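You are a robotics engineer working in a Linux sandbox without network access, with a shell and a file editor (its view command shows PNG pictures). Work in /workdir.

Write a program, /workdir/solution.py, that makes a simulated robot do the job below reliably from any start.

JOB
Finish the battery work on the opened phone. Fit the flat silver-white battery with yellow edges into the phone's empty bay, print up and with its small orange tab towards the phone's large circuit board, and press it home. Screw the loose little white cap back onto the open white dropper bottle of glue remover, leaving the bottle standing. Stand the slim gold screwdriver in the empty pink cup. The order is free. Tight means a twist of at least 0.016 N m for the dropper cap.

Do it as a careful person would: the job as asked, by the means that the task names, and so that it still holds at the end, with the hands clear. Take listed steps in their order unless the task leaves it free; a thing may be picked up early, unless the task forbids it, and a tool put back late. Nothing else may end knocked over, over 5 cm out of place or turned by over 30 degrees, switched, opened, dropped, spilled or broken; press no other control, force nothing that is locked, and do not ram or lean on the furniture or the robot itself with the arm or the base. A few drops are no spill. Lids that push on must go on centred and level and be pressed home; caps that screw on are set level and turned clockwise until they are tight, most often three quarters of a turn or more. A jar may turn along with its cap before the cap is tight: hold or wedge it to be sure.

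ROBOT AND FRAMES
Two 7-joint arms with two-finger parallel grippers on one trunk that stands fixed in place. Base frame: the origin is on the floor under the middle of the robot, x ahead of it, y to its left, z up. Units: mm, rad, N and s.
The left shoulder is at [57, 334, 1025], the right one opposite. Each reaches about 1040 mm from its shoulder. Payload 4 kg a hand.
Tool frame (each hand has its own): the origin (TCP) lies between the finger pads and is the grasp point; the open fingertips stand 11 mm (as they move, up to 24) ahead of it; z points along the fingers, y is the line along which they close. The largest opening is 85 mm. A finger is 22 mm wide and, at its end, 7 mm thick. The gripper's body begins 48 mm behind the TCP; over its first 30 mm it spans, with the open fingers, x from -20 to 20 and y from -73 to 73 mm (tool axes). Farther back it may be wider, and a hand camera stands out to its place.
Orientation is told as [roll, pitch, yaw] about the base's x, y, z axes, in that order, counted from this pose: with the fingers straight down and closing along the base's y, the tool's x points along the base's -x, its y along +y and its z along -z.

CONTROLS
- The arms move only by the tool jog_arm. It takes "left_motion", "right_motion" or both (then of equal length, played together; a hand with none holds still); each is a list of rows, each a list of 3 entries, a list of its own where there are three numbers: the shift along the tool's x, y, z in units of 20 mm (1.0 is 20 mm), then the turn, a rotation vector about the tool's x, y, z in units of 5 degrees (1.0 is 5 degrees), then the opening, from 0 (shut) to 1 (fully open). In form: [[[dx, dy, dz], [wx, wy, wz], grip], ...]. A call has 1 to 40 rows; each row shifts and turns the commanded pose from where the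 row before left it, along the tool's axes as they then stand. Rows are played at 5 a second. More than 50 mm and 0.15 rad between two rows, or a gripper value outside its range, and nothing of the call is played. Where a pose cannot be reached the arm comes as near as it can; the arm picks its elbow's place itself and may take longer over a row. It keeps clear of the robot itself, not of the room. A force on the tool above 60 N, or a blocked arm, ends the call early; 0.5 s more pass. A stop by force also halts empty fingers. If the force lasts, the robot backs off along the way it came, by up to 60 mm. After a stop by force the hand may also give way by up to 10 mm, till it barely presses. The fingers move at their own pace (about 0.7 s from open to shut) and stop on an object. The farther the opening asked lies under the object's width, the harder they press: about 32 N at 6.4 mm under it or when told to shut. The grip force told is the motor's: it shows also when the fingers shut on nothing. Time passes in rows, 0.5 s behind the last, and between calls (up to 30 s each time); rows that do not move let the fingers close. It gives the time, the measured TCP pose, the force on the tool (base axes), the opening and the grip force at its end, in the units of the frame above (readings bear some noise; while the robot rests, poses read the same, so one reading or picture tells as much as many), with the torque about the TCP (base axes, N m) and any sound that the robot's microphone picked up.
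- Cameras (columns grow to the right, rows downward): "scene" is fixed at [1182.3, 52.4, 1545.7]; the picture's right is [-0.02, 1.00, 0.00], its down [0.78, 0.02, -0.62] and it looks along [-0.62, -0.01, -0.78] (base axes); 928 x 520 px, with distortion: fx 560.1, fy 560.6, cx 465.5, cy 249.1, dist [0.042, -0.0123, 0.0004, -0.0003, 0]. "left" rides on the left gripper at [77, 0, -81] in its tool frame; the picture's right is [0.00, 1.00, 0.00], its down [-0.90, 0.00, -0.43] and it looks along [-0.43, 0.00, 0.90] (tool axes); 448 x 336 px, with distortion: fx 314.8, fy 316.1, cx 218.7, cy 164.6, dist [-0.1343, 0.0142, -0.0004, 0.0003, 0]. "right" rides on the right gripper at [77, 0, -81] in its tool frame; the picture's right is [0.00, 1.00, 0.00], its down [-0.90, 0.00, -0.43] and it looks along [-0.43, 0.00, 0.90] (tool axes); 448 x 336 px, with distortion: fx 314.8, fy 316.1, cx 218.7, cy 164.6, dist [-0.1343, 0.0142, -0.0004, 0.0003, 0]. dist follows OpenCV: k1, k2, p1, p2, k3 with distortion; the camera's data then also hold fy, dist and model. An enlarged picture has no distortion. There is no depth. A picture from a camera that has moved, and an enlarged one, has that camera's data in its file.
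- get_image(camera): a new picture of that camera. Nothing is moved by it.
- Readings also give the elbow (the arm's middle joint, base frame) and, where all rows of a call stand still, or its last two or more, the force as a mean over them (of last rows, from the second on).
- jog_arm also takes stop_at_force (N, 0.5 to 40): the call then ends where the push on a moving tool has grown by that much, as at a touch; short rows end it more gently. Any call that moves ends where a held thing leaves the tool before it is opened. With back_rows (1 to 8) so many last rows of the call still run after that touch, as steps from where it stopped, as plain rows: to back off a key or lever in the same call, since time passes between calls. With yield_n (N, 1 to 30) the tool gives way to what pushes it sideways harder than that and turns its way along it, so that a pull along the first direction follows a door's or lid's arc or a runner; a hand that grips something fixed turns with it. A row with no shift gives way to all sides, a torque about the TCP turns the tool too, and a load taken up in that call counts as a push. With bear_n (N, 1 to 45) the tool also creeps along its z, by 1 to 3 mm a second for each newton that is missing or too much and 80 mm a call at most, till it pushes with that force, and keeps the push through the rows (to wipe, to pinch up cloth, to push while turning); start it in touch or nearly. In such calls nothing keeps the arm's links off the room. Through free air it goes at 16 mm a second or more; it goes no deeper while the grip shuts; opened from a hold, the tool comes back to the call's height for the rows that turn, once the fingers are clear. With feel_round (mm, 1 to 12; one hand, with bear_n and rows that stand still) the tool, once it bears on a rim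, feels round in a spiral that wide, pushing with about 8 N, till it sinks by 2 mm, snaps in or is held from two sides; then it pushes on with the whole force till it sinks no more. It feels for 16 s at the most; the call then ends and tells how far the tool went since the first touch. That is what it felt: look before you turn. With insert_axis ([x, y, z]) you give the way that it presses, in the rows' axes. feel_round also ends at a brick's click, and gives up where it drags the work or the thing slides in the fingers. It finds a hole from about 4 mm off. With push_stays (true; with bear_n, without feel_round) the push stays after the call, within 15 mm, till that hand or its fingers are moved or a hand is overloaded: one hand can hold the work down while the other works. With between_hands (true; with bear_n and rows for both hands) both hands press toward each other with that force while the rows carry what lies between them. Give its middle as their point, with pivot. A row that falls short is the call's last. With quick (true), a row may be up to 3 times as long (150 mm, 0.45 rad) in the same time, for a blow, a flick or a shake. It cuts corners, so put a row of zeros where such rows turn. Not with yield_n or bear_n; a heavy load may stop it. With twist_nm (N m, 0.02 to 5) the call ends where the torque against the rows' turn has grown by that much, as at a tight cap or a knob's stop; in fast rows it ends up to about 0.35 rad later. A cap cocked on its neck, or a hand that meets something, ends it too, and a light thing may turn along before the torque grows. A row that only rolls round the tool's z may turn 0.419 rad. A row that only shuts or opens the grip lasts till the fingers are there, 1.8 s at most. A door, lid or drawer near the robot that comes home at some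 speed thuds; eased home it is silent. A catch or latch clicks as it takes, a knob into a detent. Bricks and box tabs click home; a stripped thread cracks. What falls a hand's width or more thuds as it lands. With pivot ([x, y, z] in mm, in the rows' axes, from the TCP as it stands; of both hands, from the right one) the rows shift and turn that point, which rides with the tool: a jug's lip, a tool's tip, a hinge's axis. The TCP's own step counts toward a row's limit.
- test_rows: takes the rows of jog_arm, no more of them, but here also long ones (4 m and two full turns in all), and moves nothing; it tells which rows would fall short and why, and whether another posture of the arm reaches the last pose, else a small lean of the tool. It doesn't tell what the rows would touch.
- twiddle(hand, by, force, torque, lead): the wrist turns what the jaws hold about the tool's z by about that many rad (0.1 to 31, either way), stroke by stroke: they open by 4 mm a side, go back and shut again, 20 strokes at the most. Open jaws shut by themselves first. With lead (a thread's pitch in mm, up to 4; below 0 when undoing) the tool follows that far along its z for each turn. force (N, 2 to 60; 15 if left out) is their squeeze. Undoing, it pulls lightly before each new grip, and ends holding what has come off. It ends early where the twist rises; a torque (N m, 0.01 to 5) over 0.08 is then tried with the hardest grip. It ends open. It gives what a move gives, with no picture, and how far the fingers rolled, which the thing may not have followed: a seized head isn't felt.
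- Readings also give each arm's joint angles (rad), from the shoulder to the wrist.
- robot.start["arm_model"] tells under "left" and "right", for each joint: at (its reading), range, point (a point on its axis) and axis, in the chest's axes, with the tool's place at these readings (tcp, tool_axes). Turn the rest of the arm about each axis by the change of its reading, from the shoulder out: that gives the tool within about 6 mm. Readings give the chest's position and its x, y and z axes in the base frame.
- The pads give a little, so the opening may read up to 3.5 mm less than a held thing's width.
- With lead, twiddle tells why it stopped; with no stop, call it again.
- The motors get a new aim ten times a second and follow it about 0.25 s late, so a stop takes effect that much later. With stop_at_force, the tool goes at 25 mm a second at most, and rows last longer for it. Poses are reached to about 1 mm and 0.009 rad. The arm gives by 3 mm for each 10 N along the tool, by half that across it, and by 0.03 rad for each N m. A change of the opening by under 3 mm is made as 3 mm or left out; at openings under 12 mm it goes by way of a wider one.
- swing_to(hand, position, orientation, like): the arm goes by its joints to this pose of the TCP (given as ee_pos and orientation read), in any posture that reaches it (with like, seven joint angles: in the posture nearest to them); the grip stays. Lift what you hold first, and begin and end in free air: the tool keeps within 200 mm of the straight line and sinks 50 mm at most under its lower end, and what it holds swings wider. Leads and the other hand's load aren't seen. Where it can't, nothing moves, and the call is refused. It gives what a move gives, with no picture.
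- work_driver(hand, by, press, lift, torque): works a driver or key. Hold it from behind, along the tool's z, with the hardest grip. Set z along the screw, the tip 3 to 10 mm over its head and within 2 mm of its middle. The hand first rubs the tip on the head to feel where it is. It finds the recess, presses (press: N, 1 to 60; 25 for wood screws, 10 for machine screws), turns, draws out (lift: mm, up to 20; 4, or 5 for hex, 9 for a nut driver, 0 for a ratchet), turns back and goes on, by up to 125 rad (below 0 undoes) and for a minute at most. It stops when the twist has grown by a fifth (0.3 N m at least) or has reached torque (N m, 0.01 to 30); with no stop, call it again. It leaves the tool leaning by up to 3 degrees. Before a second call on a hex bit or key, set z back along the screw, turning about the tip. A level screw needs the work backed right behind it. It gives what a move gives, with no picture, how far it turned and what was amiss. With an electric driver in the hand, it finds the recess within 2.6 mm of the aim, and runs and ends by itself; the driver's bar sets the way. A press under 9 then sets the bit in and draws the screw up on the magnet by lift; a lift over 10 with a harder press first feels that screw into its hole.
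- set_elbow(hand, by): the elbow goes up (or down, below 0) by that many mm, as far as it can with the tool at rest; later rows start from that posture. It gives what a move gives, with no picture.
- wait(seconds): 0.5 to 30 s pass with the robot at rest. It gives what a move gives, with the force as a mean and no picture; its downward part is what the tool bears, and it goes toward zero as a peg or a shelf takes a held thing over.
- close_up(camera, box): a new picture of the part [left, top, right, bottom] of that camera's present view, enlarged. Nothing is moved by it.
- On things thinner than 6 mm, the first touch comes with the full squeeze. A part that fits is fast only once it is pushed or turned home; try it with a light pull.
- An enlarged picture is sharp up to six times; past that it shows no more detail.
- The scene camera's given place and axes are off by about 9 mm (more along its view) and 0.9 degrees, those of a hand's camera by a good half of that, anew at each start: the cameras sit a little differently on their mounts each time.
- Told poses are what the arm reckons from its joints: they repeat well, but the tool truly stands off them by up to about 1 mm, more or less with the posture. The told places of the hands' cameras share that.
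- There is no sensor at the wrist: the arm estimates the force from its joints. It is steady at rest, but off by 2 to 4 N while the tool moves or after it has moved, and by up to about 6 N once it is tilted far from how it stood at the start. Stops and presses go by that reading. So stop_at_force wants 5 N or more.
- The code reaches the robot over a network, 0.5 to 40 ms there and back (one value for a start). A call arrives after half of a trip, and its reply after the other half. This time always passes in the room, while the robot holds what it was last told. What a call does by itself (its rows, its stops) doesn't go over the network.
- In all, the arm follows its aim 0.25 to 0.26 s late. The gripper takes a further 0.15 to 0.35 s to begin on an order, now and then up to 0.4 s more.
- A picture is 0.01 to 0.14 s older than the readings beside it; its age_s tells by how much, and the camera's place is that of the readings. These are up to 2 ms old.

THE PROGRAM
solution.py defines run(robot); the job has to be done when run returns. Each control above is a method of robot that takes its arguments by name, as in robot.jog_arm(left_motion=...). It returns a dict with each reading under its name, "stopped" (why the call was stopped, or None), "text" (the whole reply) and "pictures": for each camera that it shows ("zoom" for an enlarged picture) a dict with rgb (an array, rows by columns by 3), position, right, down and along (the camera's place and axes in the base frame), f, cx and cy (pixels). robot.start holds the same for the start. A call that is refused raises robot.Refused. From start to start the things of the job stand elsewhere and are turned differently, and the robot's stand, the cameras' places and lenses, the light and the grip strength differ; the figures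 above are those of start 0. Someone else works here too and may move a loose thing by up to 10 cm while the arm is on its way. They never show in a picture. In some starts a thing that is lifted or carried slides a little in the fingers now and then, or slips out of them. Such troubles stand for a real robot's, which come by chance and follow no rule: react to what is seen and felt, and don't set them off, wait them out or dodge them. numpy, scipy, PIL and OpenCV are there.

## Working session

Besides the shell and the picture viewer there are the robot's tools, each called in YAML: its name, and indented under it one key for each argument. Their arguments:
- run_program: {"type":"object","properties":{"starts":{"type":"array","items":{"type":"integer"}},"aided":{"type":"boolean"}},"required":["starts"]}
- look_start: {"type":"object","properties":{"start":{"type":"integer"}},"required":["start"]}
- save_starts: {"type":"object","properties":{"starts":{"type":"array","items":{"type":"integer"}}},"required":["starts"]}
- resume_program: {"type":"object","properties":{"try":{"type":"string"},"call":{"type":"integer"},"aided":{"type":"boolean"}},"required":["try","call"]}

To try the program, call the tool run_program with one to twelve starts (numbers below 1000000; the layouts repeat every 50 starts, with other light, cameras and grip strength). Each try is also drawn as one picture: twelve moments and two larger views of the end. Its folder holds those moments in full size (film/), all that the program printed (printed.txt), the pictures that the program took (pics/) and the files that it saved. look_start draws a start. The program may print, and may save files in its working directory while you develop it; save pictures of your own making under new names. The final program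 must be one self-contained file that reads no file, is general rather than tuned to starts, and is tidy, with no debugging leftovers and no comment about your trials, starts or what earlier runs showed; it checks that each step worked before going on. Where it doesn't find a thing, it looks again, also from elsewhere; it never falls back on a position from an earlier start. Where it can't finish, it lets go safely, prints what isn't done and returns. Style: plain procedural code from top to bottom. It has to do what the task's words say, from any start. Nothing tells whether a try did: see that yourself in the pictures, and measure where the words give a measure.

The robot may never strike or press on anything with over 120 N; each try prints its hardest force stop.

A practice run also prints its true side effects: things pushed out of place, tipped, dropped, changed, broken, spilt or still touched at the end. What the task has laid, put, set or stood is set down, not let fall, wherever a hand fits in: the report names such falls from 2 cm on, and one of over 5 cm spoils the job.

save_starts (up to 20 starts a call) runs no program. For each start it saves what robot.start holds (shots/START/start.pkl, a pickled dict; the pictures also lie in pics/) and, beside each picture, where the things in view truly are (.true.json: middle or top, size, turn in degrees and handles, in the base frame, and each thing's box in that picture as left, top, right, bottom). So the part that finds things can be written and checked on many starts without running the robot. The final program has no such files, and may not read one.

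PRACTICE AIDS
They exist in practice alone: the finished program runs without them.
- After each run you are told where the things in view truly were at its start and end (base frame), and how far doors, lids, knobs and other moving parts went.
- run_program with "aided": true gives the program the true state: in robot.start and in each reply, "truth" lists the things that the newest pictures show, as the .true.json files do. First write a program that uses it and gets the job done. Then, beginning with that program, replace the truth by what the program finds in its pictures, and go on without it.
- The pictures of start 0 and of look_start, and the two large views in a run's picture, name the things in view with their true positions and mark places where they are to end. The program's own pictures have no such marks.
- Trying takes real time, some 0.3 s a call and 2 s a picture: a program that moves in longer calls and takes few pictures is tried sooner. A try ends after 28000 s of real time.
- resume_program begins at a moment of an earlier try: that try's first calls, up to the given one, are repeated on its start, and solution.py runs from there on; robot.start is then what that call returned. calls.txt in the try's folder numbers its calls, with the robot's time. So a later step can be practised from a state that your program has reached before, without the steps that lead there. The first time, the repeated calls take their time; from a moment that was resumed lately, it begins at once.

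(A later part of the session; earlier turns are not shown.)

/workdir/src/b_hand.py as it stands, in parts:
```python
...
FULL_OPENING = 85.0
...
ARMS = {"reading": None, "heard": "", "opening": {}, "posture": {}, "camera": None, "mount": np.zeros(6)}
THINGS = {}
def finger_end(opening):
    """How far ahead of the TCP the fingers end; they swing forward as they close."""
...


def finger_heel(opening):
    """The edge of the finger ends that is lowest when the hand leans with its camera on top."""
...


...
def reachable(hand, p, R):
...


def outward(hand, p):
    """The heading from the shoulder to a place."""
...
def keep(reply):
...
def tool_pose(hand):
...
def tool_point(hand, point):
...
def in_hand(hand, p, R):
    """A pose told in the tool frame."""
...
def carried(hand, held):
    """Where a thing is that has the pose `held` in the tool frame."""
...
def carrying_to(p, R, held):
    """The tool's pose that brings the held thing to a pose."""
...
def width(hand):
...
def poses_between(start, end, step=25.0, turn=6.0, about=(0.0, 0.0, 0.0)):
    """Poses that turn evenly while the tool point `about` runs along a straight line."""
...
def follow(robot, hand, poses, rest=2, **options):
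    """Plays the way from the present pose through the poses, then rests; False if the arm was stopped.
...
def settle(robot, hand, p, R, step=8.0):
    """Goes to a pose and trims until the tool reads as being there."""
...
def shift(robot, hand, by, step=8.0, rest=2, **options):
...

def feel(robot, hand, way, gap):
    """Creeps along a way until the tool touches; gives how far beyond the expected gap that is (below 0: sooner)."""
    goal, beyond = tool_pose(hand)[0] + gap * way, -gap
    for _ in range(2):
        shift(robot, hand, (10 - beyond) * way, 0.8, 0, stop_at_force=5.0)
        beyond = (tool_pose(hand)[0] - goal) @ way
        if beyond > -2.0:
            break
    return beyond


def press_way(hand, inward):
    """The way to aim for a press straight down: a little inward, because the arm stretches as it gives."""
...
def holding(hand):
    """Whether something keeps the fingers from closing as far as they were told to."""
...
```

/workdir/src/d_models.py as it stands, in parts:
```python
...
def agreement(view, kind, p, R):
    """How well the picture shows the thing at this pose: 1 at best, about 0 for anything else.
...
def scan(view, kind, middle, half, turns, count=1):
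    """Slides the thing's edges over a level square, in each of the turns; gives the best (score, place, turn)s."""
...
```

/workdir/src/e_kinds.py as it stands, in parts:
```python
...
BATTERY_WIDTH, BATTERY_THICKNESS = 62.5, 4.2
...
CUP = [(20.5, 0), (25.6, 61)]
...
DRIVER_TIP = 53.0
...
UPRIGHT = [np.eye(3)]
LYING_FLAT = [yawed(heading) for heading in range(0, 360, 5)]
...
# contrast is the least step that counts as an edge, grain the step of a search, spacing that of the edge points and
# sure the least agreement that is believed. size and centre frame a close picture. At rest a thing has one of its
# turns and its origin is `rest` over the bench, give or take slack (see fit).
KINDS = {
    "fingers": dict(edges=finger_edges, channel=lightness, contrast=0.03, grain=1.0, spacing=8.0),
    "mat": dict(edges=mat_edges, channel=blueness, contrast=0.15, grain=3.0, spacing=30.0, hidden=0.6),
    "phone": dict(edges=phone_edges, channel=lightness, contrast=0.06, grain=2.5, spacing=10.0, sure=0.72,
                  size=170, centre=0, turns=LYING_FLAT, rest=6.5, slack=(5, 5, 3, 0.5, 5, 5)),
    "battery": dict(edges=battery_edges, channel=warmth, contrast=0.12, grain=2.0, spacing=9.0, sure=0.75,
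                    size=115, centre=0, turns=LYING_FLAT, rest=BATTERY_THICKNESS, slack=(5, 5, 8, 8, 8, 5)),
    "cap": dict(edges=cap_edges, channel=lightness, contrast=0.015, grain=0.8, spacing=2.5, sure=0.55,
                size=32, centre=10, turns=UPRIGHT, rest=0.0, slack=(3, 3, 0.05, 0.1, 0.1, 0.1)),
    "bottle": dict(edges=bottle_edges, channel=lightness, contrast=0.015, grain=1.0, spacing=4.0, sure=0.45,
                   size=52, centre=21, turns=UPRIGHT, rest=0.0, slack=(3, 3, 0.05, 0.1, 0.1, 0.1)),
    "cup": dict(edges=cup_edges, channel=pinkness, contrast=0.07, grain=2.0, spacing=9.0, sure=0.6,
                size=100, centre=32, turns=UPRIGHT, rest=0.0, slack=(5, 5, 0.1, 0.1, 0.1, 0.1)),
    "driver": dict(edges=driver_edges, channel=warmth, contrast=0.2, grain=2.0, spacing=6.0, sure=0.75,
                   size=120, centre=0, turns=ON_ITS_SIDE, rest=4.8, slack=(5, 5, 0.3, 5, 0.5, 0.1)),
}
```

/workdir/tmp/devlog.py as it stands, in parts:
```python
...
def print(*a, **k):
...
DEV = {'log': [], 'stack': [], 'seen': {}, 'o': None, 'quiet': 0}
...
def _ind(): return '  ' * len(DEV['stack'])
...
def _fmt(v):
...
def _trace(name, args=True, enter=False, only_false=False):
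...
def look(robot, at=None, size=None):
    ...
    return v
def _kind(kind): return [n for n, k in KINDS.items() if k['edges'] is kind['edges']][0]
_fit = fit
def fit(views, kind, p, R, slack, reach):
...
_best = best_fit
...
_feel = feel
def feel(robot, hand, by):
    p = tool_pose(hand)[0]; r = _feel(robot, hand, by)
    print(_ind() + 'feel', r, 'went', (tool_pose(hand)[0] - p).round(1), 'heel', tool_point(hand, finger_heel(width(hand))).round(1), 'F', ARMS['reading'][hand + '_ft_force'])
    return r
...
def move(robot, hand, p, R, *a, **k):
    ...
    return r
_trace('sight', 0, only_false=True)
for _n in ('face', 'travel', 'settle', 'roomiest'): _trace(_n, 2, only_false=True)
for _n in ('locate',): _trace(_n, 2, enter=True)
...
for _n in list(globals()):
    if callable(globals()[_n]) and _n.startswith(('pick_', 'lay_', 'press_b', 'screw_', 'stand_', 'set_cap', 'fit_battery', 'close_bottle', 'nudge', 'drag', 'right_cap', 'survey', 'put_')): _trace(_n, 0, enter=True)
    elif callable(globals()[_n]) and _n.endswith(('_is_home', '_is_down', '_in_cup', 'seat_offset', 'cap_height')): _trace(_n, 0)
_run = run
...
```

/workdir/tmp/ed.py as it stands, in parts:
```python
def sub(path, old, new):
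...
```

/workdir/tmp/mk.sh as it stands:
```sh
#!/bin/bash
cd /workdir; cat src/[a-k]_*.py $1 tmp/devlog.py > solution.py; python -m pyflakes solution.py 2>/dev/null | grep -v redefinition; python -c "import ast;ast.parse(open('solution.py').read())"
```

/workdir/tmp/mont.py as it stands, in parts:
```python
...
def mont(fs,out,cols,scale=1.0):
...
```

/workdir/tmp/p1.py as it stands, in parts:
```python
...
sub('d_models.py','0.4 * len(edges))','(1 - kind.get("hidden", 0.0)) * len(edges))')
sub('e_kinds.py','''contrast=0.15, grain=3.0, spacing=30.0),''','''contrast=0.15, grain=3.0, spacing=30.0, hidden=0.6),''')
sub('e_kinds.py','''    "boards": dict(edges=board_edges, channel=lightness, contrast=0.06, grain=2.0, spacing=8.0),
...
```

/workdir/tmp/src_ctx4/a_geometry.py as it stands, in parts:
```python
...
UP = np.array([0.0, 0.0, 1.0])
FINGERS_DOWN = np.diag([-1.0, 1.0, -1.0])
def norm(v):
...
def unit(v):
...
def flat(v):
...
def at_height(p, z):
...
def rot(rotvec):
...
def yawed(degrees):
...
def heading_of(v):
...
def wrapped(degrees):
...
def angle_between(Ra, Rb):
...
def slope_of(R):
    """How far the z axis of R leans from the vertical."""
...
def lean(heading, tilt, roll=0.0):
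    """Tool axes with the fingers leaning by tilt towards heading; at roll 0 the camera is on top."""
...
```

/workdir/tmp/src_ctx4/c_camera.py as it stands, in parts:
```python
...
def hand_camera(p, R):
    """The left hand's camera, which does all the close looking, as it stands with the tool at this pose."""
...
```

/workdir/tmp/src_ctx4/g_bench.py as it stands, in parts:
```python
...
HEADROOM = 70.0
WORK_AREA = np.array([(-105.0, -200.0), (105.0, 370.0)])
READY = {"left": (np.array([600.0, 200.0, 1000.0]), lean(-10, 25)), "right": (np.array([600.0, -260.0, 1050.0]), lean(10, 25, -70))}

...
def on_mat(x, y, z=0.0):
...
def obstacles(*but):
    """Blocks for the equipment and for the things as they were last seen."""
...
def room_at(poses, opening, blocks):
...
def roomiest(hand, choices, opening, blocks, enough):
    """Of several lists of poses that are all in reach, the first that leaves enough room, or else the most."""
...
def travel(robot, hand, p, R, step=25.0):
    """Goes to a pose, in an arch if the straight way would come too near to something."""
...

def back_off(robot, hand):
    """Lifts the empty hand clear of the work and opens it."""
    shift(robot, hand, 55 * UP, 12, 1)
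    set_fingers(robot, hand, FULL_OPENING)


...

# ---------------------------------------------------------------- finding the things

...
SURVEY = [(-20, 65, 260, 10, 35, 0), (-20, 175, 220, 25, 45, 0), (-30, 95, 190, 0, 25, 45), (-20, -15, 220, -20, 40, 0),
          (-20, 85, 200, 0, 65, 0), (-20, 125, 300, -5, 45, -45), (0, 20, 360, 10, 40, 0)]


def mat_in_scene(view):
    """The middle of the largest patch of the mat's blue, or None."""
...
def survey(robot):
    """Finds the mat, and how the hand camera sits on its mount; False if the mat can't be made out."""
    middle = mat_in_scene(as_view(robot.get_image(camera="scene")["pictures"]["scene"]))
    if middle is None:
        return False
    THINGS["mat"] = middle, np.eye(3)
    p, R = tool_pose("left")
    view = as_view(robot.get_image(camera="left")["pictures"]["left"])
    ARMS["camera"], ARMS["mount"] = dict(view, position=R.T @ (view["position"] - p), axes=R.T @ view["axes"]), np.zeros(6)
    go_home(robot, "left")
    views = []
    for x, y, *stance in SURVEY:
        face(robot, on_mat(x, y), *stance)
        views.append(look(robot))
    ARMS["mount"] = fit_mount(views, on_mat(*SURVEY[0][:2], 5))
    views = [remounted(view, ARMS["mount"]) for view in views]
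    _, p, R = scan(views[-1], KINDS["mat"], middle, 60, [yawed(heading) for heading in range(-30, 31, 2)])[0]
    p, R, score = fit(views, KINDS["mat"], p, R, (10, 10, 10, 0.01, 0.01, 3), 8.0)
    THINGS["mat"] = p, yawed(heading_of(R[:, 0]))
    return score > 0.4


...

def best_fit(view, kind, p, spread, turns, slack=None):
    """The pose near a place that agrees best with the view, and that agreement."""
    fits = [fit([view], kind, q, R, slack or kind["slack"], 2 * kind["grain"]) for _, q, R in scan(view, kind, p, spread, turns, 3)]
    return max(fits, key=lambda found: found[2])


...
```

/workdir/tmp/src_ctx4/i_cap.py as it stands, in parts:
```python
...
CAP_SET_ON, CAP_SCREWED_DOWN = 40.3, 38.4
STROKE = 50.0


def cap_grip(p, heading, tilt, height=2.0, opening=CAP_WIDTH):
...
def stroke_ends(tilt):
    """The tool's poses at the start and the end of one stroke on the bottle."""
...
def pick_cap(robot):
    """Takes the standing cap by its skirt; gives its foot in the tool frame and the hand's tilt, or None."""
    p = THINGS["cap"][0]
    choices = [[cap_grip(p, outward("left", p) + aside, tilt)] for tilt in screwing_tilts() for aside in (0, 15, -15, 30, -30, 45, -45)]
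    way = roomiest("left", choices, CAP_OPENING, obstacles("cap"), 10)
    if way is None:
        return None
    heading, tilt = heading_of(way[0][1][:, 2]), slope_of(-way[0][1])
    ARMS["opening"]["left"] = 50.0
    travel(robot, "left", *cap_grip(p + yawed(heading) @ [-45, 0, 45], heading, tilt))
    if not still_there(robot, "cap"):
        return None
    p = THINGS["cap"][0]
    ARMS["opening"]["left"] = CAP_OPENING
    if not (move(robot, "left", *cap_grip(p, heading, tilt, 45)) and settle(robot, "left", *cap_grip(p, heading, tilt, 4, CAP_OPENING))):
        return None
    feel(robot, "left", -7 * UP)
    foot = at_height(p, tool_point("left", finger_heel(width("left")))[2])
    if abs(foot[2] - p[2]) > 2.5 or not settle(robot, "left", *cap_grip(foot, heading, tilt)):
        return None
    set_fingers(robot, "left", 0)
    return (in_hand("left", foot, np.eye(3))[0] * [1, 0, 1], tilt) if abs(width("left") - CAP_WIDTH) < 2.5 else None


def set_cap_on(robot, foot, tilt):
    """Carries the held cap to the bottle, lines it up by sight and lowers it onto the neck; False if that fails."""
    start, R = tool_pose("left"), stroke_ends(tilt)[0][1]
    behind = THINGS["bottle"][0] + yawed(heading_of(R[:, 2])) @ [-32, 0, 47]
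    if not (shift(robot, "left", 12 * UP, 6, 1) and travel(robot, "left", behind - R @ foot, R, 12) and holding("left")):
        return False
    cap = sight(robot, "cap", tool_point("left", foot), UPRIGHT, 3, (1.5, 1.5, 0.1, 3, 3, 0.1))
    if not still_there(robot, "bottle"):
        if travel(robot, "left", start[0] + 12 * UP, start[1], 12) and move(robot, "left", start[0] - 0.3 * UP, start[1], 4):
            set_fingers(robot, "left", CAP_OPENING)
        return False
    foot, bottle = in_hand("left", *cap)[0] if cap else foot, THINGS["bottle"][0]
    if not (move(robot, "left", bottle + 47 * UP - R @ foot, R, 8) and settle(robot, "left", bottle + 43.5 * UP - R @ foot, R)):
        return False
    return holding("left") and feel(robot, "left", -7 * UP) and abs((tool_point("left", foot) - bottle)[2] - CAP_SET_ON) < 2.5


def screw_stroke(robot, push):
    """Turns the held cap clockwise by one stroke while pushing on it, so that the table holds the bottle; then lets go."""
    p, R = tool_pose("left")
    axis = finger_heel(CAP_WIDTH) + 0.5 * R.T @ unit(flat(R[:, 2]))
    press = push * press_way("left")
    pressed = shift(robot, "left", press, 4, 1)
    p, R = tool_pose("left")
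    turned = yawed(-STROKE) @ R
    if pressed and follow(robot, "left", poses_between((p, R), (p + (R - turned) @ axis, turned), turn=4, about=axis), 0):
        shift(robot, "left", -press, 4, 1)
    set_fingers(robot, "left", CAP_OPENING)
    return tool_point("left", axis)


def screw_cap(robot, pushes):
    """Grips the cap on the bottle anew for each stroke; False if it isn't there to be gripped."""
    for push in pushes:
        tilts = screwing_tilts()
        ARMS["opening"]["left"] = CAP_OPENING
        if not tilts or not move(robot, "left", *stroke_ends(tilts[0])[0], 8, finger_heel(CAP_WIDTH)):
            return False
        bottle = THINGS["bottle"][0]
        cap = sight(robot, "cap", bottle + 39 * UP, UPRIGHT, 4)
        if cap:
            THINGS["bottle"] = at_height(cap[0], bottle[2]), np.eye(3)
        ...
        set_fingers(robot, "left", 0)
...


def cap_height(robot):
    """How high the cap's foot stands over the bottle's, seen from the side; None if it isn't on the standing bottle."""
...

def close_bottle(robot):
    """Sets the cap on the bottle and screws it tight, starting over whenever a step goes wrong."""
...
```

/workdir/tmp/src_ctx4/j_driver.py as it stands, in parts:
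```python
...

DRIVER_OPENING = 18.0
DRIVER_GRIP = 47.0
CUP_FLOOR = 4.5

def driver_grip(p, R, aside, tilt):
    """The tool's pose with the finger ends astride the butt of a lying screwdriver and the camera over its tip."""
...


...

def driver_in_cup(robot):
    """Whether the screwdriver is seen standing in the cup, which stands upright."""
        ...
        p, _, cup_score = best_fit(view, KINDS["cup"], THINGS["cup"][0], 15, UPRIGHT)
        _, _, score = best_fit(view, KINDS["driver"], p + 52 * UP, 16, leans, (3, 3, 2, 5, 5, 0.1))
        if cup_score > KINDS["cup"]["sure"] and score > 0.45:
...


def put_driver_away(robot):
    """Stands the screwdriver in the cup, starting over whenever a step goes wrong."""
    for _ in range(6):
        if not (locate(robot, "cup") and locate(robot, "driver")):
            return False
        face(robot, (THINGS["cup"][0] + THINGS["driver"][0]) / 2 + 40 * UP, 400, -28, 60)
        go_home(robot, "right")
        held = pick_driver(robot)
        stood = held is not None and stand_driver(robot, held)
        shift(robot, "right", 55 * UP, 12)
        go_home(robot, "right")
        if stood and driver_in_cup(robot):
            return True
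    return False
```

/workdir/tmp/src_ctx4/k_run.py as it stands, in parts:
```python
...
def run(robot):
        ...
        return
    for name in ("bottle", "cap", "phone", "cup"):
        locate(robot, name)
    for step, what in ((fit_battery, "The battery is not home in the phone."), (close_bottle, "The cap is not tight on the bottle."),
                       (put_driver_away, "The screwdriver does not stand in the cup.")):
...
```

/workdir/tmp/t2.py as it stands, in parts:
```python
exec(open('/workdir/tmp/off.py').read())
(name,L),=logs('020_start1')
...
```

```bash
cd /workdir/tmp; cat > p2.py <<'E'
from ed import sub
import re
s=open('/workdir/src/g_bench.py').read()
a=s.index('def back_off'); b=s.index('# ---------------------------------------------------------------- finding the things')
s=s[:a]+'''def put_back(robot, hand, p, R):
    """Sets what the hand still holds down again at the pose where it was picked up."""
    over = at_height(p, max(tool_pose(hand)[0][2], p[2] + 12))
    if holding(hand) and travel(robot, hand, over, R, 12) and move(robot, hand, p + 6 * UP, R, 8):
        feel(robot, hand, -UP, 6)


def back_off(robot, hand):
    """Lets go, lifts the hand clear of the work and opens it."""
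    if holding(hand):
        set_fingers(robot, hand, min(width(hand) + 10, FULL_OPENING))
    shift(robot, hand, 55 * UP, 12, 1)
    set_fingers(robot, hand, FULL_OPENING)


def go_home(robot, hand):
    """Takes the hand to its ready pose, with the arm in the posture that it first had there."""
    p, R = READY[hand]
    options = {"like": ARMS["posture"][hand]} if hand in ARMS["posture"] else {}
    if options:
        travel(robot, hand, p, R)
    orientation = Rotation.from_matrix(R @ FINGERS_DOWN).as_euler("xyz").tolist()
    try:
        keep(robot.swing_to(hand=hand, position=p.tolist(), orientation=orientation, **options))
    except robot.Refused:
        return travel(robot, hand, p, R)
    ARMS["posture"].setdefault(hand, list(ARMS["reading"][hand + "_joint angles"]))
    return True


def face(robot, at, distance, aside=0.0, tilt=45.0, roll=0.0):
    """Points the hand camera at a place; it keeps farther off for room and leans more for reach where it has to."""
    blocks = obstacles() + [(at, 0, (1000, 1000), 0, on_mat(0, 0, HEADROOM - 15)[2])]
    for R in (lean(outward("left", at) + aside, steeper, roll) for steeper in np.arange(tilt, 81, 3)):
        camera = hand_camera(np.zeros(3), R)
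        for p in (at - farther * camera["axes"][:, 2] - camera["position"] for farther in distance + np.arange(0, 300, 10)):
            if room_at([(p, R)], width("left"), blocks) > 15:
                break
        if reachable("left", p, R):
            return travel(robot, "left", p, R) or go_home(robot, "left") and travel(robot, "left", p, R)
    return False


'''+s[b:]
a=s.index('def best_fit')
s=s[:a]+'''def best_fit(view, kind, p, spread, turns):
    """The pose near a place that agrees best with the view, and that agreement."""
    fits = [fit([view], kind, q, R, kind["slack"], 2 * kind["grain"]) for _, q, R in scan(view, kind, p, spread, turns, 3)]
    return max(fits, key=lambda found: found[2])


def sight(robot, kind, p, turns, spread):
    """Looks closely for a kind of thing near a place; gives its pose, or None if it isn't there."""
    view = look(robot, p + kind["centre"] * turns[0][:, 2], kind["size"] + 2 * spread)
    p, R, score = best_fit(view, kind, p, spread, turns)
    return (p, R) if score > kind["sure"] else None


def still_there(robot, name):
    """Checks from where the camera stands that a thing is about where it was last seen, and notes its pose anew."""
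    pose = sight(robot, dict(KINDS[name], hidden=0.5), THINGS[name][0], [THINGS[name][1]], 5)
    THINGS[name] = pose or THINGS[name]
    return pose is not None


def confirm(robot, name, p):
    """Notes a thing's pose if it shows at the same spot near this place from two sides."""
    kind, poses = KINDS[name], []
    for aside, tilt in SIDES:
        face(robot, p + kind["centre"] * UP, max(200, 1.2 * kind["size"]), aside, tilt)
        pose = sight(robot, kind, resting(name, p), kind["turns"], 12 * kind["grain"])
        for earlier in poses if pose else []:
            if norm(flat(earlier[0] - pose[0])) < 3 and angle_between(earlier[1], pose[1]) < 8:
                THINGS[name] = earlier
                return True
        poses += [pose] if pose else []
        if aside and not poses:
            break
    return False


def tiles(pitch, margin):
    """Places that cover the work area and a margin around it."""
    xs, ys = (np.linspace(low + pitch / 2, high - pitch / 2, math.ceil((high - low) / pitch))
              for low, high in WORK_AREA.T + [-margin, margin])
    return [on_mat(x, y) for x in xs for y in ys]


def locate(robot, name):
    """Finds a thing: where it was last seen or tile by tile over the work area, and then again from other sides."""
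    kind, first = KINDS[name], THINGS.get(name, tool_pose("left"))[0]
    if name in THINGS and confirm(robot, name, first):
        return True
    for (aside, tilt), margin in zip(SIDES, (0, 0, 50)):
        for tile in (resting(name, p) for p in sorted(tiles(kind["tile"], margin), key=lambda p: norm(p - first))):
            face(robot, tile + kind["centre"] * UP, 130 + kind["tile"], aside, tilt)
            view = look(robot, tile + kind["centre"] * UP, kind["tile"] + kind["size"])
            p, _, score = best_fit(view, kind, tile, 0.6 * kind["tile"], kind["turns"])
            if score > 0.8 * kind["sure"] and confirm(robot, name, p):
                return True
    THINGS.pop(name, None)
    return False
'''
s=s.replace('''(0, 20, 360, 10, 40, 0)]
''','''(0, 20, 360, 10, 40, 0)]
# Sides to look at a thing from: aside, tilt.
SIDES = [(0, 52), (-25, 60), (25, 60)]
''')
s=s.replace('np.array([600.0, -260.0, 1050.0])','np.array([560.0, -400.0, 1060.0])')
s=s.replace('''    go_home(robot, "left")
    views = []''','''    go_home(robot, "right")
    go_home(robot, "left")
    views = []''')
open('/workdir/src/g_bench.py','w').write(s)
sub('e_kinds.py','size=170, centre=0,','size=170, centre=0, tile=210,')
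sub('e_kinds.py','size=115, centre=0,','size=115, centre=0, tile=105,')
sub('e_kinds.py','size=32, centre=10,','size=32, centre=10, tile=105,')
sub('e_kinds.py','size=52, centre=21,','size=52, centre=21, tile=105,')
sub('e_kinds.py','size=100, centre=32,','size=100, centre=32, tile=210,')
sub('e_kinds.py','size=120, centre=0,','size=120, centre=0, tile=210,')
sub('e_kinds.py','''size and centre frame a close picture. At rest a thing has one of its
# turns and its origin is `rest` over the bench, give or take slack (see fit).''','''size and centre frame a close picture, tile is the width searched in
# one picture. At rest a thing has one of its turns and its origin is `rest` over the bench, give or take slack (see fit).''')
sub('devlog.py'.join(['/workdir/tmp/','']),'''def best_fit(view, kind, p, spread, turns, slack=None):
    DEV['quiet'] = 1; r = _best(view, kind, p, spread, turns, slack); DEV['quiet'] = 0''','''def best_fit(view, kind, p, spread, turns):
    slack = {k: v for k, v in kind.items() if k not in ('edges', 'channel', 'turns')}
    DEV['quiet'] = 1; r = _best(view, kind, p, spread, turns); DEV['quiet'] = 0''')
sub('/workdir/tmp/devlog.py',"def _kind(kind): return [n for n, k in KINDS.items() if k['edges'] is kind['edges']][0]","def _kind(kind): return kind['edges'].__name__[:-6]")
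sub('/workdir/tmp/devlog.py','''def feel(robot, hand, by):
    p = tool_pose(hand)[0]; r = _feel(robot, hand, by)
    print(_ind() + 'feel', r,''','''def feel(robot, hand, way, gap):
    p = tool_pose(hand)[0]; r = _feel(robot, hand, way, gap)
    print(_ind() + 'feel %.1f' % r, bool(ARMS['reading']['stopped']),''')
sub('/workdir/tmp/devlog.py',"'nudge', 'drag',","'slide_', 'carry_b',")
sub('/workdir/tmp/devlog.py',"'seat_offset', 'cap_height'","'seat_offset', 'cap_height', 'see_phone'")
sub('/workdir/tmp/devlog.py',"_trace('sight', 0, only_false=True)\n","""_set_fingers = set_fingers
def set_fingers(robot, hand, opening):
    r = _set_fingers(robot, hand, opening)
    if holding(hand) and 'screw_cap' not in DEV['stack']: print(_ind() + 'width', width(hand), 'tool', _fmt(tool_pose(hand)))
    return r
""")
E
python p2.py
cat > ../src/h_battery.py <<'E'


# ---------------------------------------------------------------- the battery

SEAT = np.array([-1.45, 0.0, 5.5])
BATTERY_OPENING = 70.0
BOARDS = dict(KINDS["phone"], edges=board_edges, grain=2.0, spacing=8.0)


def seat(lift=0.0):
    """The battery's pose when it is home in the phone, or that much above."""
    p, R = THINGS["phone"]
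    return p + R @ (SEAT + lift * UP), R


def seat_offset():
    """How far the battery lies beside its seat, and by how many degrees it is turned against it."""
    (p, R), (q, Q) = seat(), THINGS["battery"]
    return norm((R.T @ (q - p))[:2]), abs(heading_of(R.T @ Q[:, 0]))


def see_phone(robot, p):
    """Finds the phone near a place by its boards, and in the same picture the battery if that is close by."""
    face(robot, p, 210, 0, 40)
    view = look(robot, p, 200)
    *phone, score = best_fit(view, BOARDS, resting("phone", p), 40, LYING_FLAT)
    if score < 0.65:
        return False
    THINGS["phone"] = tuple(phone)
    *battery, score = best_fit(view, KINDS["battery"], THINGS["battery"][0], 4, [THINGS["battery"][1]])
    if score > KINDS["battery"]["sure"] and seat_offset()[0] < 40:
        THINGS["battery"] = tuple(battery)
    return True


def battery_grip(p, R, tilt, depth, opening):
    """The tool's pose with the finger heels across the middle of a battery, `depth` under its label."""
    turn = R @ lean(0, tilt)
    return p + R @ [1.5, 0, -depth] - turn @ finger_heel(opening), turn


def reach_for_battery(robot, opening, depth):
    """Looks at the battery once more and lowers the fingers until they touch, at about that depth under its label.

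    Gives the hand's tilt and the depth of the touch, or None.
    """
    choices = [[battery_grip(*THINGS["battery"], tilt, depth, opening), battery_grip(*seat(), tilt, -50, opening)]
               for tilt in (36, 33, 30, *range(39, 70, 3))]
    way = roomiest("left", choices, opening, obstacles("phone"), 6)
    if way is None:
        return None
    p, R = THINGS["battery"]
    tilt = slope_of(-R.T @ way[0][1])
    travel(robot, "left", *battery_grip(p + R @ [-15, 0, 0], R, tilt, -55, opening))
    if not still_there(robot, "battery"):
        return None
    p, R = THINGS["battery"]
    ARMS["opening"]["left"] = opening
    if not (move(robot, "left", *battery_grip(p, R, tilt, -30, opening)) and
            settle(robot, "left", *battery_grip(p, R, tilt, depth - 7, opening))):
        return None
    return tilt, depth + feel(robot, "left", -R[:, 2], 7)


def pick_battery(robot):
    """Takes the battery by its long edges; gives its pose in the hand, or None."""
    touch = reach_for_battery(robot, BATTERY_OPENING, BATTERY_THICKNESS)
    if touch is None or touch[1] < 1.5:
        return None
    (p, R), (tilt, depth) = THINGS["battery"], touch
    settle(robot, "left", *battery_grip(p, R, tilt, min(depth - 0.6, 6), BATTERY_WIDTH))
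    set_fingers(robot, "left", 52)
    place, _ = in_hand("left", p, R)
    return (place * [1, 0, 1], lean(0, tilt).T) if abs(width("left") - BATTERY_WIDTH) < 3 else None


def lay_battery(robot, held):
    """Carries the held battery over the bay, lines it up there by sight and lets it down; False if that fails."""
    start, over = tool_pose("left"), carrying_to(*seat(13), held)
    lifted = at_height(start[0], max(over[0][2], start[0][2] + 8)), start[1]
    if not (move(robot, "left", *lifted, 8) and travel(robot, "left", *over, 12) and holding("left")):
        return False
    view = look(robot, seat(8)[0] + 35 * seat()[1][:, 0], 100)
    *phone, phone_score = fit([view], dict(BOARDS, hidden=0.6), *THINGS["phone"], (2, 2, 0.2, 0.1, 0.1, 0.5), 3.0)
    p, R = carried("left", held)
    *battery, battery_score = best_fit(view, dict(KINDS["battery"], hidden=0.6, slack=(3, 1, 0.3, 0.3, 0.5, 0.7)), p, 8, [R])
    if phone_score < 0.55 or battery_score < 0.6:
        return False
    THINGS["phone"], held = tuple(phone), in_hand("left", *battery)
    if not (settle(robot, "left", *carrying_to(*seat(8), held)) and holding("left")):
        return False
    feel(robot, "left", -seat()[1][:, 2], 3.5)
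    return True


def carry_battery(robot):
    """Moves the battery from where it lies into the bay, or else back."""
    held = pick_battery(robot)
    if held:
        picked_at = tool_pose("left")
        if not lay_battery(robot, held):
            put_back(robot, "left", *picked_at)
        THINGS["battery"] = carried("left", held)


def slide_battery(robot):
    """Draws a battery that lies askew over the bay into it, with both fingers on its label."""
    touch = reach_for_battery(robot, 42.0, 0.0)
    if touch and touch[1] < 4:
        press = 4 * press_way("left", 0.3)
        shift(robot, "left", press, 4, 1)
        (p, R), (q, Q) = seat(), THINGS["battery"]
        held = in_hand("left", q, Q)
        follow(robot, "left", poses_between(tool_pose("left"), carrying_to(p + 1.5 * unit(p - q), R, held), 1.5, 1.0))
        shift(robot, "left", -press, 4, 1)
        THINGS["battery"] = carried("left", held)


def press_battery(robot):
    """Presses on the battery's middle with the closed fingers, harder and harder until it snaps home."""
    touch = reach_for_battery(robot, 0.0, 0.0)
    way = tool_pose("left")[1].T @ unit(press_way("left", 0.1))
    for force in (10, 16, 22, 28, 34, 40) if touch and touch[1] < 4 else ():
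        if not follow(robot, "left", [], 10, bear_n=force, insert_axis=way.tolist(), push_stays=True) or "snap" in ARMS["heard"]:
            break


def fit_battery(robot):
    """Brings the battery into the bay and presses it home; after each step a new look tells what is left to do."""
    ARMS["heard"], step = "", None
    for _ in range(14):
        if not (locate(robot, "battery") and
                (any(see_phone(robot, THINGS[name][0]) for name in ("phone", "battery") if name in THINGS) or locate(robot, "phone"))):
            return False
        beside, turned = seat_offset()
        if beside < 5 and turned < 5 and "snap" in ARMS["heard"]:
            return True
        if beside < 2.5 and turned < 3 and step is not press_battery:
            step = press_battery
        elif beside < 14 and turned < 20 and step is not slide_battery:
            step = slide_battery
        else:
            step = carry_battery
        step(robot)
        back_off(robot, "left")
    return False
E
cat > p3.py <<'E'
from ed import sub
sub('i_cap.py','''    feel(robot, "left", -7 * UP)
    foot = at_height(p, tool_point("left", finger_heel(width("left")))[2])
    if abs(foot[2] - p[2]) > 2.5 or not''','''    foot = p - feel(robot, "left", -UP, 4) * UP
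    if abs(foot[2] - p[2]) > 3.5 or not''')
s=open('/workdir/src/i_cap.py').read()
a=s.index('def set_cap_on'); b=s.index('def screw_stroke')
s=s[:a]+'''def set_cap_on(robot, foot, tilt):
    """Carries the held cap to the bottle, lines it up by sight and lowers it onto the neck; False if that fails.

    The thread takes the cap a little higher than the bare neck stops it, so the touch tells whether it is centred.
    """
    R = stroke_ends(tilt)[0][1]
    behind = THINGS["bottle"][0] + yawed(heading_of(R[:, 2])) @ [-32, 0, 47]
    if not (shift(robot, "left", 12 * UP, 6, 1) and travel(robot, "left", behind - R @ foot, R, 12) and holding("left")):
        return False
    cap = sight(robot, HELD_CAP, tool_point("left", foot), UPRIGHT, 3)
    foot = in_hand("left", *cap)[0] if cap else foot
    if not still_there(robot, "bottle"):
        return False
    for x, y in ((0, 0), (2.5, 0), (-2.5, 0), (0, 2.5), (0, -2.5), (0, 0)):
        if not (settle(robot, "left", THINGS["bottle"][0] + [x, y, 47] - R @ foot, R) and holding("left")):
            return False
        lower = feel(robot, "left", -UP, 47 - CAP_SET_ON)
        if not 1.1 < lower < 6:
            break
    return lower < 6 and holding("left")


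'''+s[b:]
a=s.index('def close_bottle')
s=s[:a]+'''def tighten_cap(robot):
    """Screws the cap down with strokes to spare, until it is seen at the end of its thread; None if it isn't on."""
    screw_stroke(robot, 4)
    for pushes in ([4, 6, 8, 12, 12, 16, 16, 18, 18], [16, 18, 18, 18], [16, 18, 18, 18], [16, 18, 18, 18]):
        turned = screw_cap(robot, pushes)
        back_off(robot, "left")
        height = cap_height(robot)
        if height is None:
            return None
        if turned and abs(height - CAP_SCREWED_DOWN) < 0.7:
            return True
    return False


def close_bottle(robot):
    """Sets the cap on the bottle and screws it tight, starting over whenever a step goes wrong."""
    for _ in range(8):
        if not (locate(robot, "bottle") and locate(robot, "cap")):
            return False
        grip = pick_cap(robot)
        if grip:
            picked_at = tool_pose("left")
            THINGS.pop("cap")
            if set_cap_on(robot, *grip):
                tight = tighten_cap(robot)
                if tight is not None:
                    return tight
                continue
            put_back(robot, "left", *picked_at)
            THINGS["cap"] = resting("cap", tool_point("left", grip[0])), np.eye(3)
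        back_off(robot, "left")
    return False
'''
s=s.replace('STROKE = 50.0\n','STROKE = 50.0\nHELD_CAP = dict(KINDS["cap"], hidden=0.6, sure=0.4, slack=(1.5, 1.5, 0.1, 3, 3, 0.1))\n')
s=s.replace('push * press_way("left")','push * press_way("left", 0.3)')
s=s.replace('sight(robot, "cap", bottle + 39 * UP, UPRIGHT, 4)','sight(robot, dict(KINDS["cap"], hidden=0.6, sure=0.45), bottle + 39 * UP, UPRIGHT, 4)')
open('/workdir/src/i_cap.py','w').write(s)
s=open('/workdir/src/j_driver.py').read()
a=s.index('def driver_grip'); b=s.index('def driver_in_cup')
s=s[:a]+'''def driver_grip(p, R, sideways, lengthways, roll, back=0.0):
    """The tool's pose with the finger ends astride the butt of a lying screwdriver, or that far back from there."""
    axis = unit(flat(R[:, 2]))
    turn = rot(math.radians(sideways) * axis) @ lean(heading_of(axis), lengthways, roll)
    return p - DRIVER_GRIP * R[:, 2] - (finger_end(10) - 4 + back) * turn[:, 2], turn


def pick_driver(robot):
    """Takes the screwdriver by its butt, leaning sideways as little as can be; gives its pose in the hand, or None."""
    rolls = (0, 180) if -60 < wrapped(heading_of(THINGS["driver"][1][:, 2]) - outward("right", THINGS["driver"][0])) < 150 else (180,)
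    choices = [[driver_grip(*THINGS["driver"], sideways, lengthways, roll, back) for back in (0, 70)]
               for sideways in sorted(range(-33, 34, 3), key=abs) for roll in rolls for lengthways in (10, 20, 0, 30, -10, -20)]
    way = roomiest("right", choices, DRIVER_OPENING, obstacles(), 5)
    if way is None:
        return None
    (p, R), before = way[0], THINGS["driver"][0]
    ARMS["opening"]["right"] = DRIVER_OPENING
    if not (travel(robot, "right", *way[1]) and still_there(robot, "driver") and still_there(robot, "cup")):
        return None
    if not settle(robot, "right", p + flat(THINGS["driver"][0] - before) - 11 * R[:, 2], R, 12):
        return None
    if feel(robot, "right", R[:, 2], 11) < -6:
        return None
    shift(robot, "right", -1.0 * UP, rest=1)
    set_fingers(robot, "right", 0)
    place, turn = in_hand("right", *THINGS["driver"])
    return (place * [1, 0, 1], turn) if 5 < width("right") < 14 else None


def stand_driver(robot, held):
    """Lifts the held screwdriver, turns its tip down and lets it into the cup; False if that fails."""
    start, cup, axis = tool_pose("right"), THINGS["cup"][0], held[1][:, 2]
    tip = held[0] + DRIVER_TIP * axis
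    over = cup + (CUP[-1][1] + 10) * UP
    tilt, roll = 65 - math.degrees(math.asin(axis[2])), 180 * (axis[0] > 0)
    turns = [lean(outward("right", cup) + aside, tilt, roll) for aside in (0, 15, -15, 30)]
    way = roomiest("right", [[(at - R @ tip, R) for at in (over, cup + CUP_FLOOR * UP)] for R in turns], 30, obstacles("cup"), 10)
    lifted = start[0] + (over - tool_point("right", tip))[2] * UP, start[1]
    if not (way and move(robot, "right", *lifted, 12) and move(robot, "right", *way[0], 12, tip) and holding("right")):
        return False
    p, R = carried("right", held)
    seen = sight(robot, dict(KINDS["driver"], sure=0.45, slack=(6, 1.5, 6, 8, 8, 0.1)), p, [R], 6)
    if not still_there(robot, "cup"):
        return False
    held, R = in_hand("right", *seen) if seen else held, way[0][1]
    tip = held[0] + DRIVER_TIP * held[1][:, 2]
    down = THINGS["cup"][0] + (CUP_FLOOR + 3) * UP - 12 * unit(flat(R[:, 2]))
    if not move(robot, "right", over - R @ tip, R, 8):
        return False
    move(robot, "right", down - R @ tip, R, 8)
    set_fingers(robot, "right", 30)
    shift(robot, "right", -50 * R[:, 2])
    return True


'''+s[b:]
s=s.replace('''best_fit(view, KINDS["driver"], p + 52 * UP, 16, leans, (3, 3, 2, 5, 5, 0.1))''','''best_fit(view, dict(KINDS["driver"], slack=(3, 3, 2, 5, 5, 0.1)), p + 52 * UP, 16, leans)''')
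a=s.index('def put_driver_away')
s=s[:a]+'''def put_driver_away(robot):
    """Stands the screwdriver in the cup, starting over whenever a step goes wrong."""
    for _ in range(8):
        if not (locate(robot, "cup") and locate(robot, "driver")):
            return False
        face(robot, (THINGS["cup"][0] + THINGS["driver"][0]) / 2 + 40 * UP, 400, -28, 60)
        held = pick_driver(robot)
        picked_at = tool_pose("right")
        if held and not stand_driver(robot, held):
            put_back(robot, "right", *picked_at)
        back_off(robot, "right")
        go_home(robot, "right")
        if held and driver_in_cup(robot):
            return True
    return False
'''
s=s.replace('DRIVER_OPENING = 18.0','DRIVER_OPENING = 17.0')
open('/workdir/src/j_driver.py','w').write(s)
sub('k_run.py','''    for name in ("bottle", "cap", "phone", "cup"):
        locate(robot, name)
''','''    for names in (("phone", "cup"), ("bottle", "cap")):
        for name in names:
            locate(robot, name)
        go_home(robot, "left")
''')
sub('/workdir/tmp/devlog.py',"'slide_',","'slide_', 'tighten',")
E
python p3.py; cd ..; tmp/mk.sh; ls shots/3/pics; python - <<'E'
import json,glob
print(open(glob.glob('/workdir/shots/3/pics/*scene*.true.json')[0]).read()[:600])
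E
```

```text
000_left.json
000_left.png
000_left.true.json
000_right.json
000_right.png
000_right.true.json
000_scene.json
000_scene.png
000_scene.true.json
{"time_s": 0.0, "things": [{"name": "opened phone", "centre": [901.0, -87.0, 772.0], "size": [75.0, 162.0, 7.0], "yaw": -99.0, "tilt": 4, "foot_top_z": [763.0, 781.0], "box": [468, 352, 565, 455]}, {"name": "glue remover bottle", "centre": [909.0, 174.0, 779.0], "size": [23.0, 23.0, 38.0], "yaw": 43.0, "tilt": 0, "foot_top_z": [760.0, 798.0], "box": [630, 309, 648, 332]}, {"name": "precision screwdriver", "centre": [825.0, -203.0, 767.0], "size": [12.0, 12.0, 106.0], "yaw": 0.0, "tilt": 90, "foot_top_z": [760.0, 775.0], "box": [385, 386, 449, 428]}, {"name": "cup", "top": [875.0, -210.0, 767.0
```

```bash
cd /workdir/tmp; cat > c4.py <<'E'
from off import *
import json
exec(open('/workdir/src/j_driver.py').read())
seen=set()
for k in range(40):
    T={}
    for f in glob.glob('/workdir/shots/%d/pics/*.true.json'%k):
        for t in json.load(open(f))['things']: T[t['name']]=t
    if 'opened phone' not in T: print(k,'no phone'); continue
    ph=np.array(T['opened phone']['centre']); o=ph-[851,-37,772]
    cupc=T.get('pen cup',{}).get('centre') or T.get('cup',{}).get('top')
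    THINGS.clear(); THINGS['mat']=np.array([851,-24,762.5])+o,yawed(2)
    THINGS['phone']=ph+[-12,1,-3],yawed(-9)
    if cupc is not None: THINGS['cup']=at_height(cupc,762.5),np.eye(3)
    THINGS['driver']=np.array([775,-153,767.3])+o,yawed(90)@rot([0,math.pi/2,0])
    keys=[(s,r,l) for s in sorted(range(-33,34,3),key=abs) for r in (0,180) for l in (10,20,0,30,-10,-20)]
    ch=[[driver_grip(*THINGS['driver'],s,l,r,b) for b in (0,70)] for s,r,l in keys]
    t=time.time(); way=roomiest('right',ch,DRIVER_OPENING,obstacles(),5)
    i=[j for j,c in enumerate(ch) if c is way][0]
    print(k,o[:2],None if cupc is None else (np.array(cupc)-o)[:2],keys[i],'room %.1f'%room_at(way,17,obstacles()),'%.1fs'%(time.time()-t))
E
python c4.py
```

```text
0 [ 0. 50.] [ 856. -157.] (-9, 0, 0) room 9.0 0.3s
1 [0. 0.] [ 825. -160.] (-15, 0, 0) room 7.2 0.3s
2 [ 50. -50.] [ 857. -143.] (-12, 0, 0) room 8.1 0.2s
3 [ 50. -50.] [ 825. -160.] (-15, 0, 0) room 7.2 0.2s
4 [0. 0.] [ 825. -160.] (-15, 0, 0) room 7.2 0.3s
5 [ 0. 50.] [ 825. -160.] (-15, 0, 0) room 7.2 0.3s
6 [-50.   0.] [ 825. -160.] (-15, 0, 0) room 7.2 0.4s
7 [50.  0.] [ 825. -160.] (-15, 0, 0) room 7.2 0.2s
8 [ 0. 50.] [ 858. -154.] (-9, 0, 0) room 9.0 0.3s
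9 [0. 0.] [ 825. -160.] (-15, 0, 0) room 7.2 0.3s
10 [  0. -50.] [ 825. -160.] (-15, 0, 0) room 7.2 0.3s
11 [ 0. 50.] [ 825. -160.] (-15, 0, 0) room 7.2 0.3s
12 [ 0. 50.] [ 825. -160.] (-15, 0, 0) room 7.2 0.3s
13 [-50.   0.] [ 825. -160.] (-15, 0, 0) room 7.2 0.4s
14 [0. 0.] [ 862. -160.] (-6, 0, 0) room 8.5 0.3s
15 [50.  0.] [ 825. -160.] (-15, 0, 0) room 7.2 0.2s
16 [-50. -50.] [ 861. -152.] (0, 0, 0) room 9.7 0.4s
17 [  0. -50.] [ 825. -160.] (-15, 0, 0) room 7.2 0.3s
18 [50. 50.] [ 825. -160.] (-18, 0, 0) room 9.3 0.2s
19 [0. 0.] [ 825. -160.] (-15, 0, 0) room 7.2 0.3s
20 [-50.  50.] [ 825. -160.] (-15, 0, 0) room 7.2 0.4s
21 [-50.   0.] [ 825. -160.] (-15, 0, 0) room 7.2 0.4s
22 [50.  0.] [ 825. -160.] (-15, 0, 0) room 7.2 0.2s
23 [0. 0.] [ 825. -160.] (-15, 0, 0) room 7.2 0.3s
24 [0. 0.] [ 825. -160.] (-15, 0, 0) room 7.2 0.3s
25 [  0. -50.] [ 825. -160.] (-15, 0, 0) room 7.2 0.3s
26 [-50.   0.] [ 825. -160.] (-15, 0, 0) room 7.2 0.4s
27 [0. 0.] [ 842. -158.] (-6, 0, 0) room 8.5 0.3s
28 [0. 0.] [ 867. -142.] (-6, 0, 0) room 8.5 0.3s
29 [ 50. -50.] [ 825. -160.] (-15, 0, 0) room 7.2 0.3s
30 [0. 0.] [ 825. -160.] (-15, 0, 0) room 7.2 0.3s
31 [  0. -50.] [ 833. -151.] (-6, 0, 0) room 8.5 0.4s
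32 [-50.   0.] [ 847. -150.] (0, 0, 0) room 9.7 0.4s
33 [0. 0.] [ 845. -148.] (-6, 0, 0) room 8.5 0.3s
34 [50.  0.] [ 835. -146.] (-15, 0, 0) room 8.4 0.2s
35 [  0. -50.] [ 852. -157.] (-6, 0, 0) room 8.5 0.3s
36 [50. 50.] [ 848. -148.] (-18, 0, 0) room 9.3 0.2s
37 [0. 0.] [ 855. -150.] (-6, 0, 0) room 8.5 0.3s
38 [-50. -50.] [ 825. -160.] (-15, 0, 0) room 7.2 0.4s
39 [ 50. -50.] [ 825. -160.] (-15, 0, 0) room 7.2 0.3s
```

```bash
cd /workdir; python - <<'E'
import json,glob,cv2,sys
sys.path.insert(0,'tmp')
from mont import mont
for t in json.load(open('/workdir/shots/1/pics/000_scene.true.json'))['things']:
    c=t.get('centre') or t.get('top')
    if c[1]<-200 and c[0]<1000: print(t['name'],c,t.get('size'),t['yaw'],t.get('tilt'),t.get('foot_top_z'))
import pickle
L=pickle.load(open('runs/022_start1/log.pkl','rb'))
ims=[cv2.resize(cv2.imread('shots/1/pics/000_scene.png')[250:520,220:580],(448,336))]
for l in L:
    if 'locate:driver' in l['tag'] and l['size']>300: ims.append(l['view']['rgb'][...,::-1].copy())
mont(ims[:3],'tmp/m1.png',3,1.2)
E
```

```text
Traceback (most recent call last):
  File "<stdin>", line 6, in <module>
KeyError: 'yaw'
```

View /workdir/tmp/m1.png

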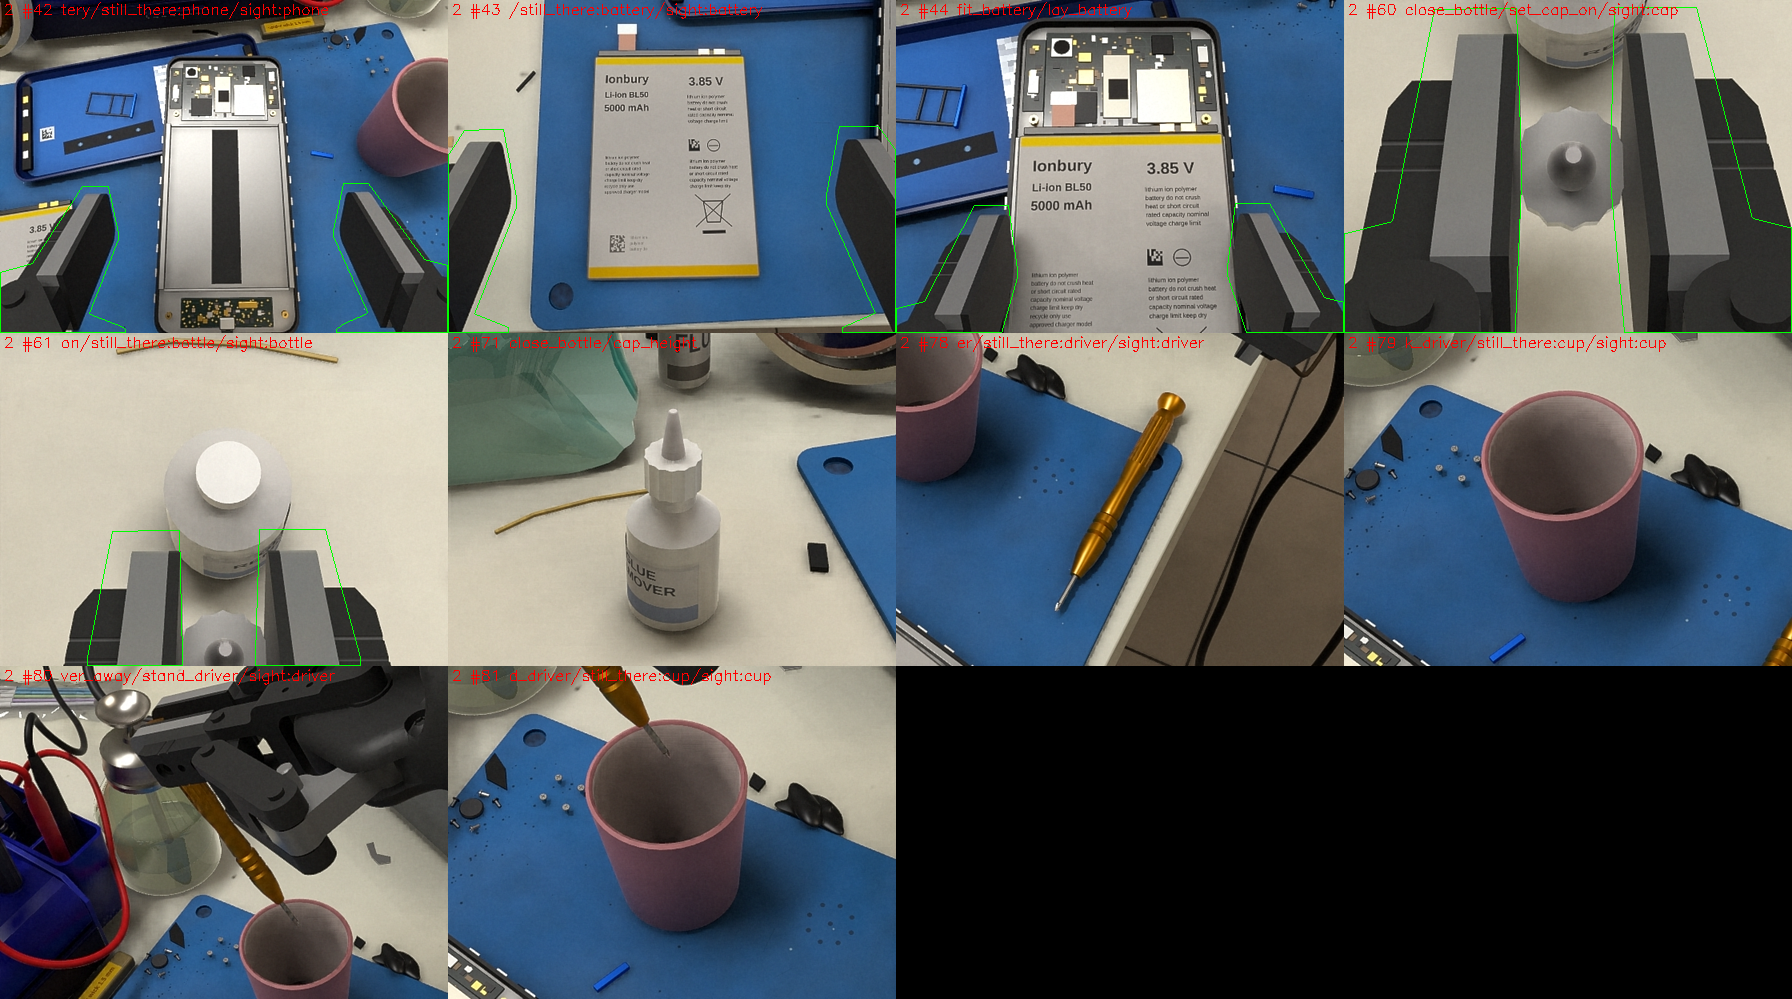

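```bash
cd /workdir; python - <<'E'
import json,glob,cv2,sys
sys.path.insert(0,'tmp')
from mont import mont
for t in json.load(open('/workdir/shots/1/pics/000_scene.true.json'))['things']:
    c=t.get('centre') or t.get('top')
    if c and c[1]<-200 and c[0]<1000: print(t['name'],c,t.get('size'),t.get('yaw'),t.get('tilt'),t.get('foot_top_z'))
import pickle
L=pickle.load(open('runs/022_start1/log.pkl','rb'))
ims=[cv2.resize(cv2.imread('shots/1/pics/000_scene.png')[250:520,220:580],(448,336))]
for l in L:
    if 'locate:driver' in l['tag'] and l['size']>300: ims.append(l['view']['rgb'][...,::-1].copy())
mont(ims[:2],'tmp/m1.png',2,1.5)
E
```

```text
temperature down key [793.0, -273.0, 868.0] None None None None
temperature up key [783.0, -295.0, 868.0] None None None None
air flow dial [783.0, -282.0, 834.0] None None None None
hot air handpiece [780.0, -389.0, 854.0] [45.0, 45.0, 234.0] -108.0 57 [769.0, 939.0]
hot air station [838.0, -351.0, 843.0] [153.0, 196.0, 167.0] -114.0 0 [760.0, 927.0]
earthing lead [744.0, -350.0, 701.0] None None None None
```

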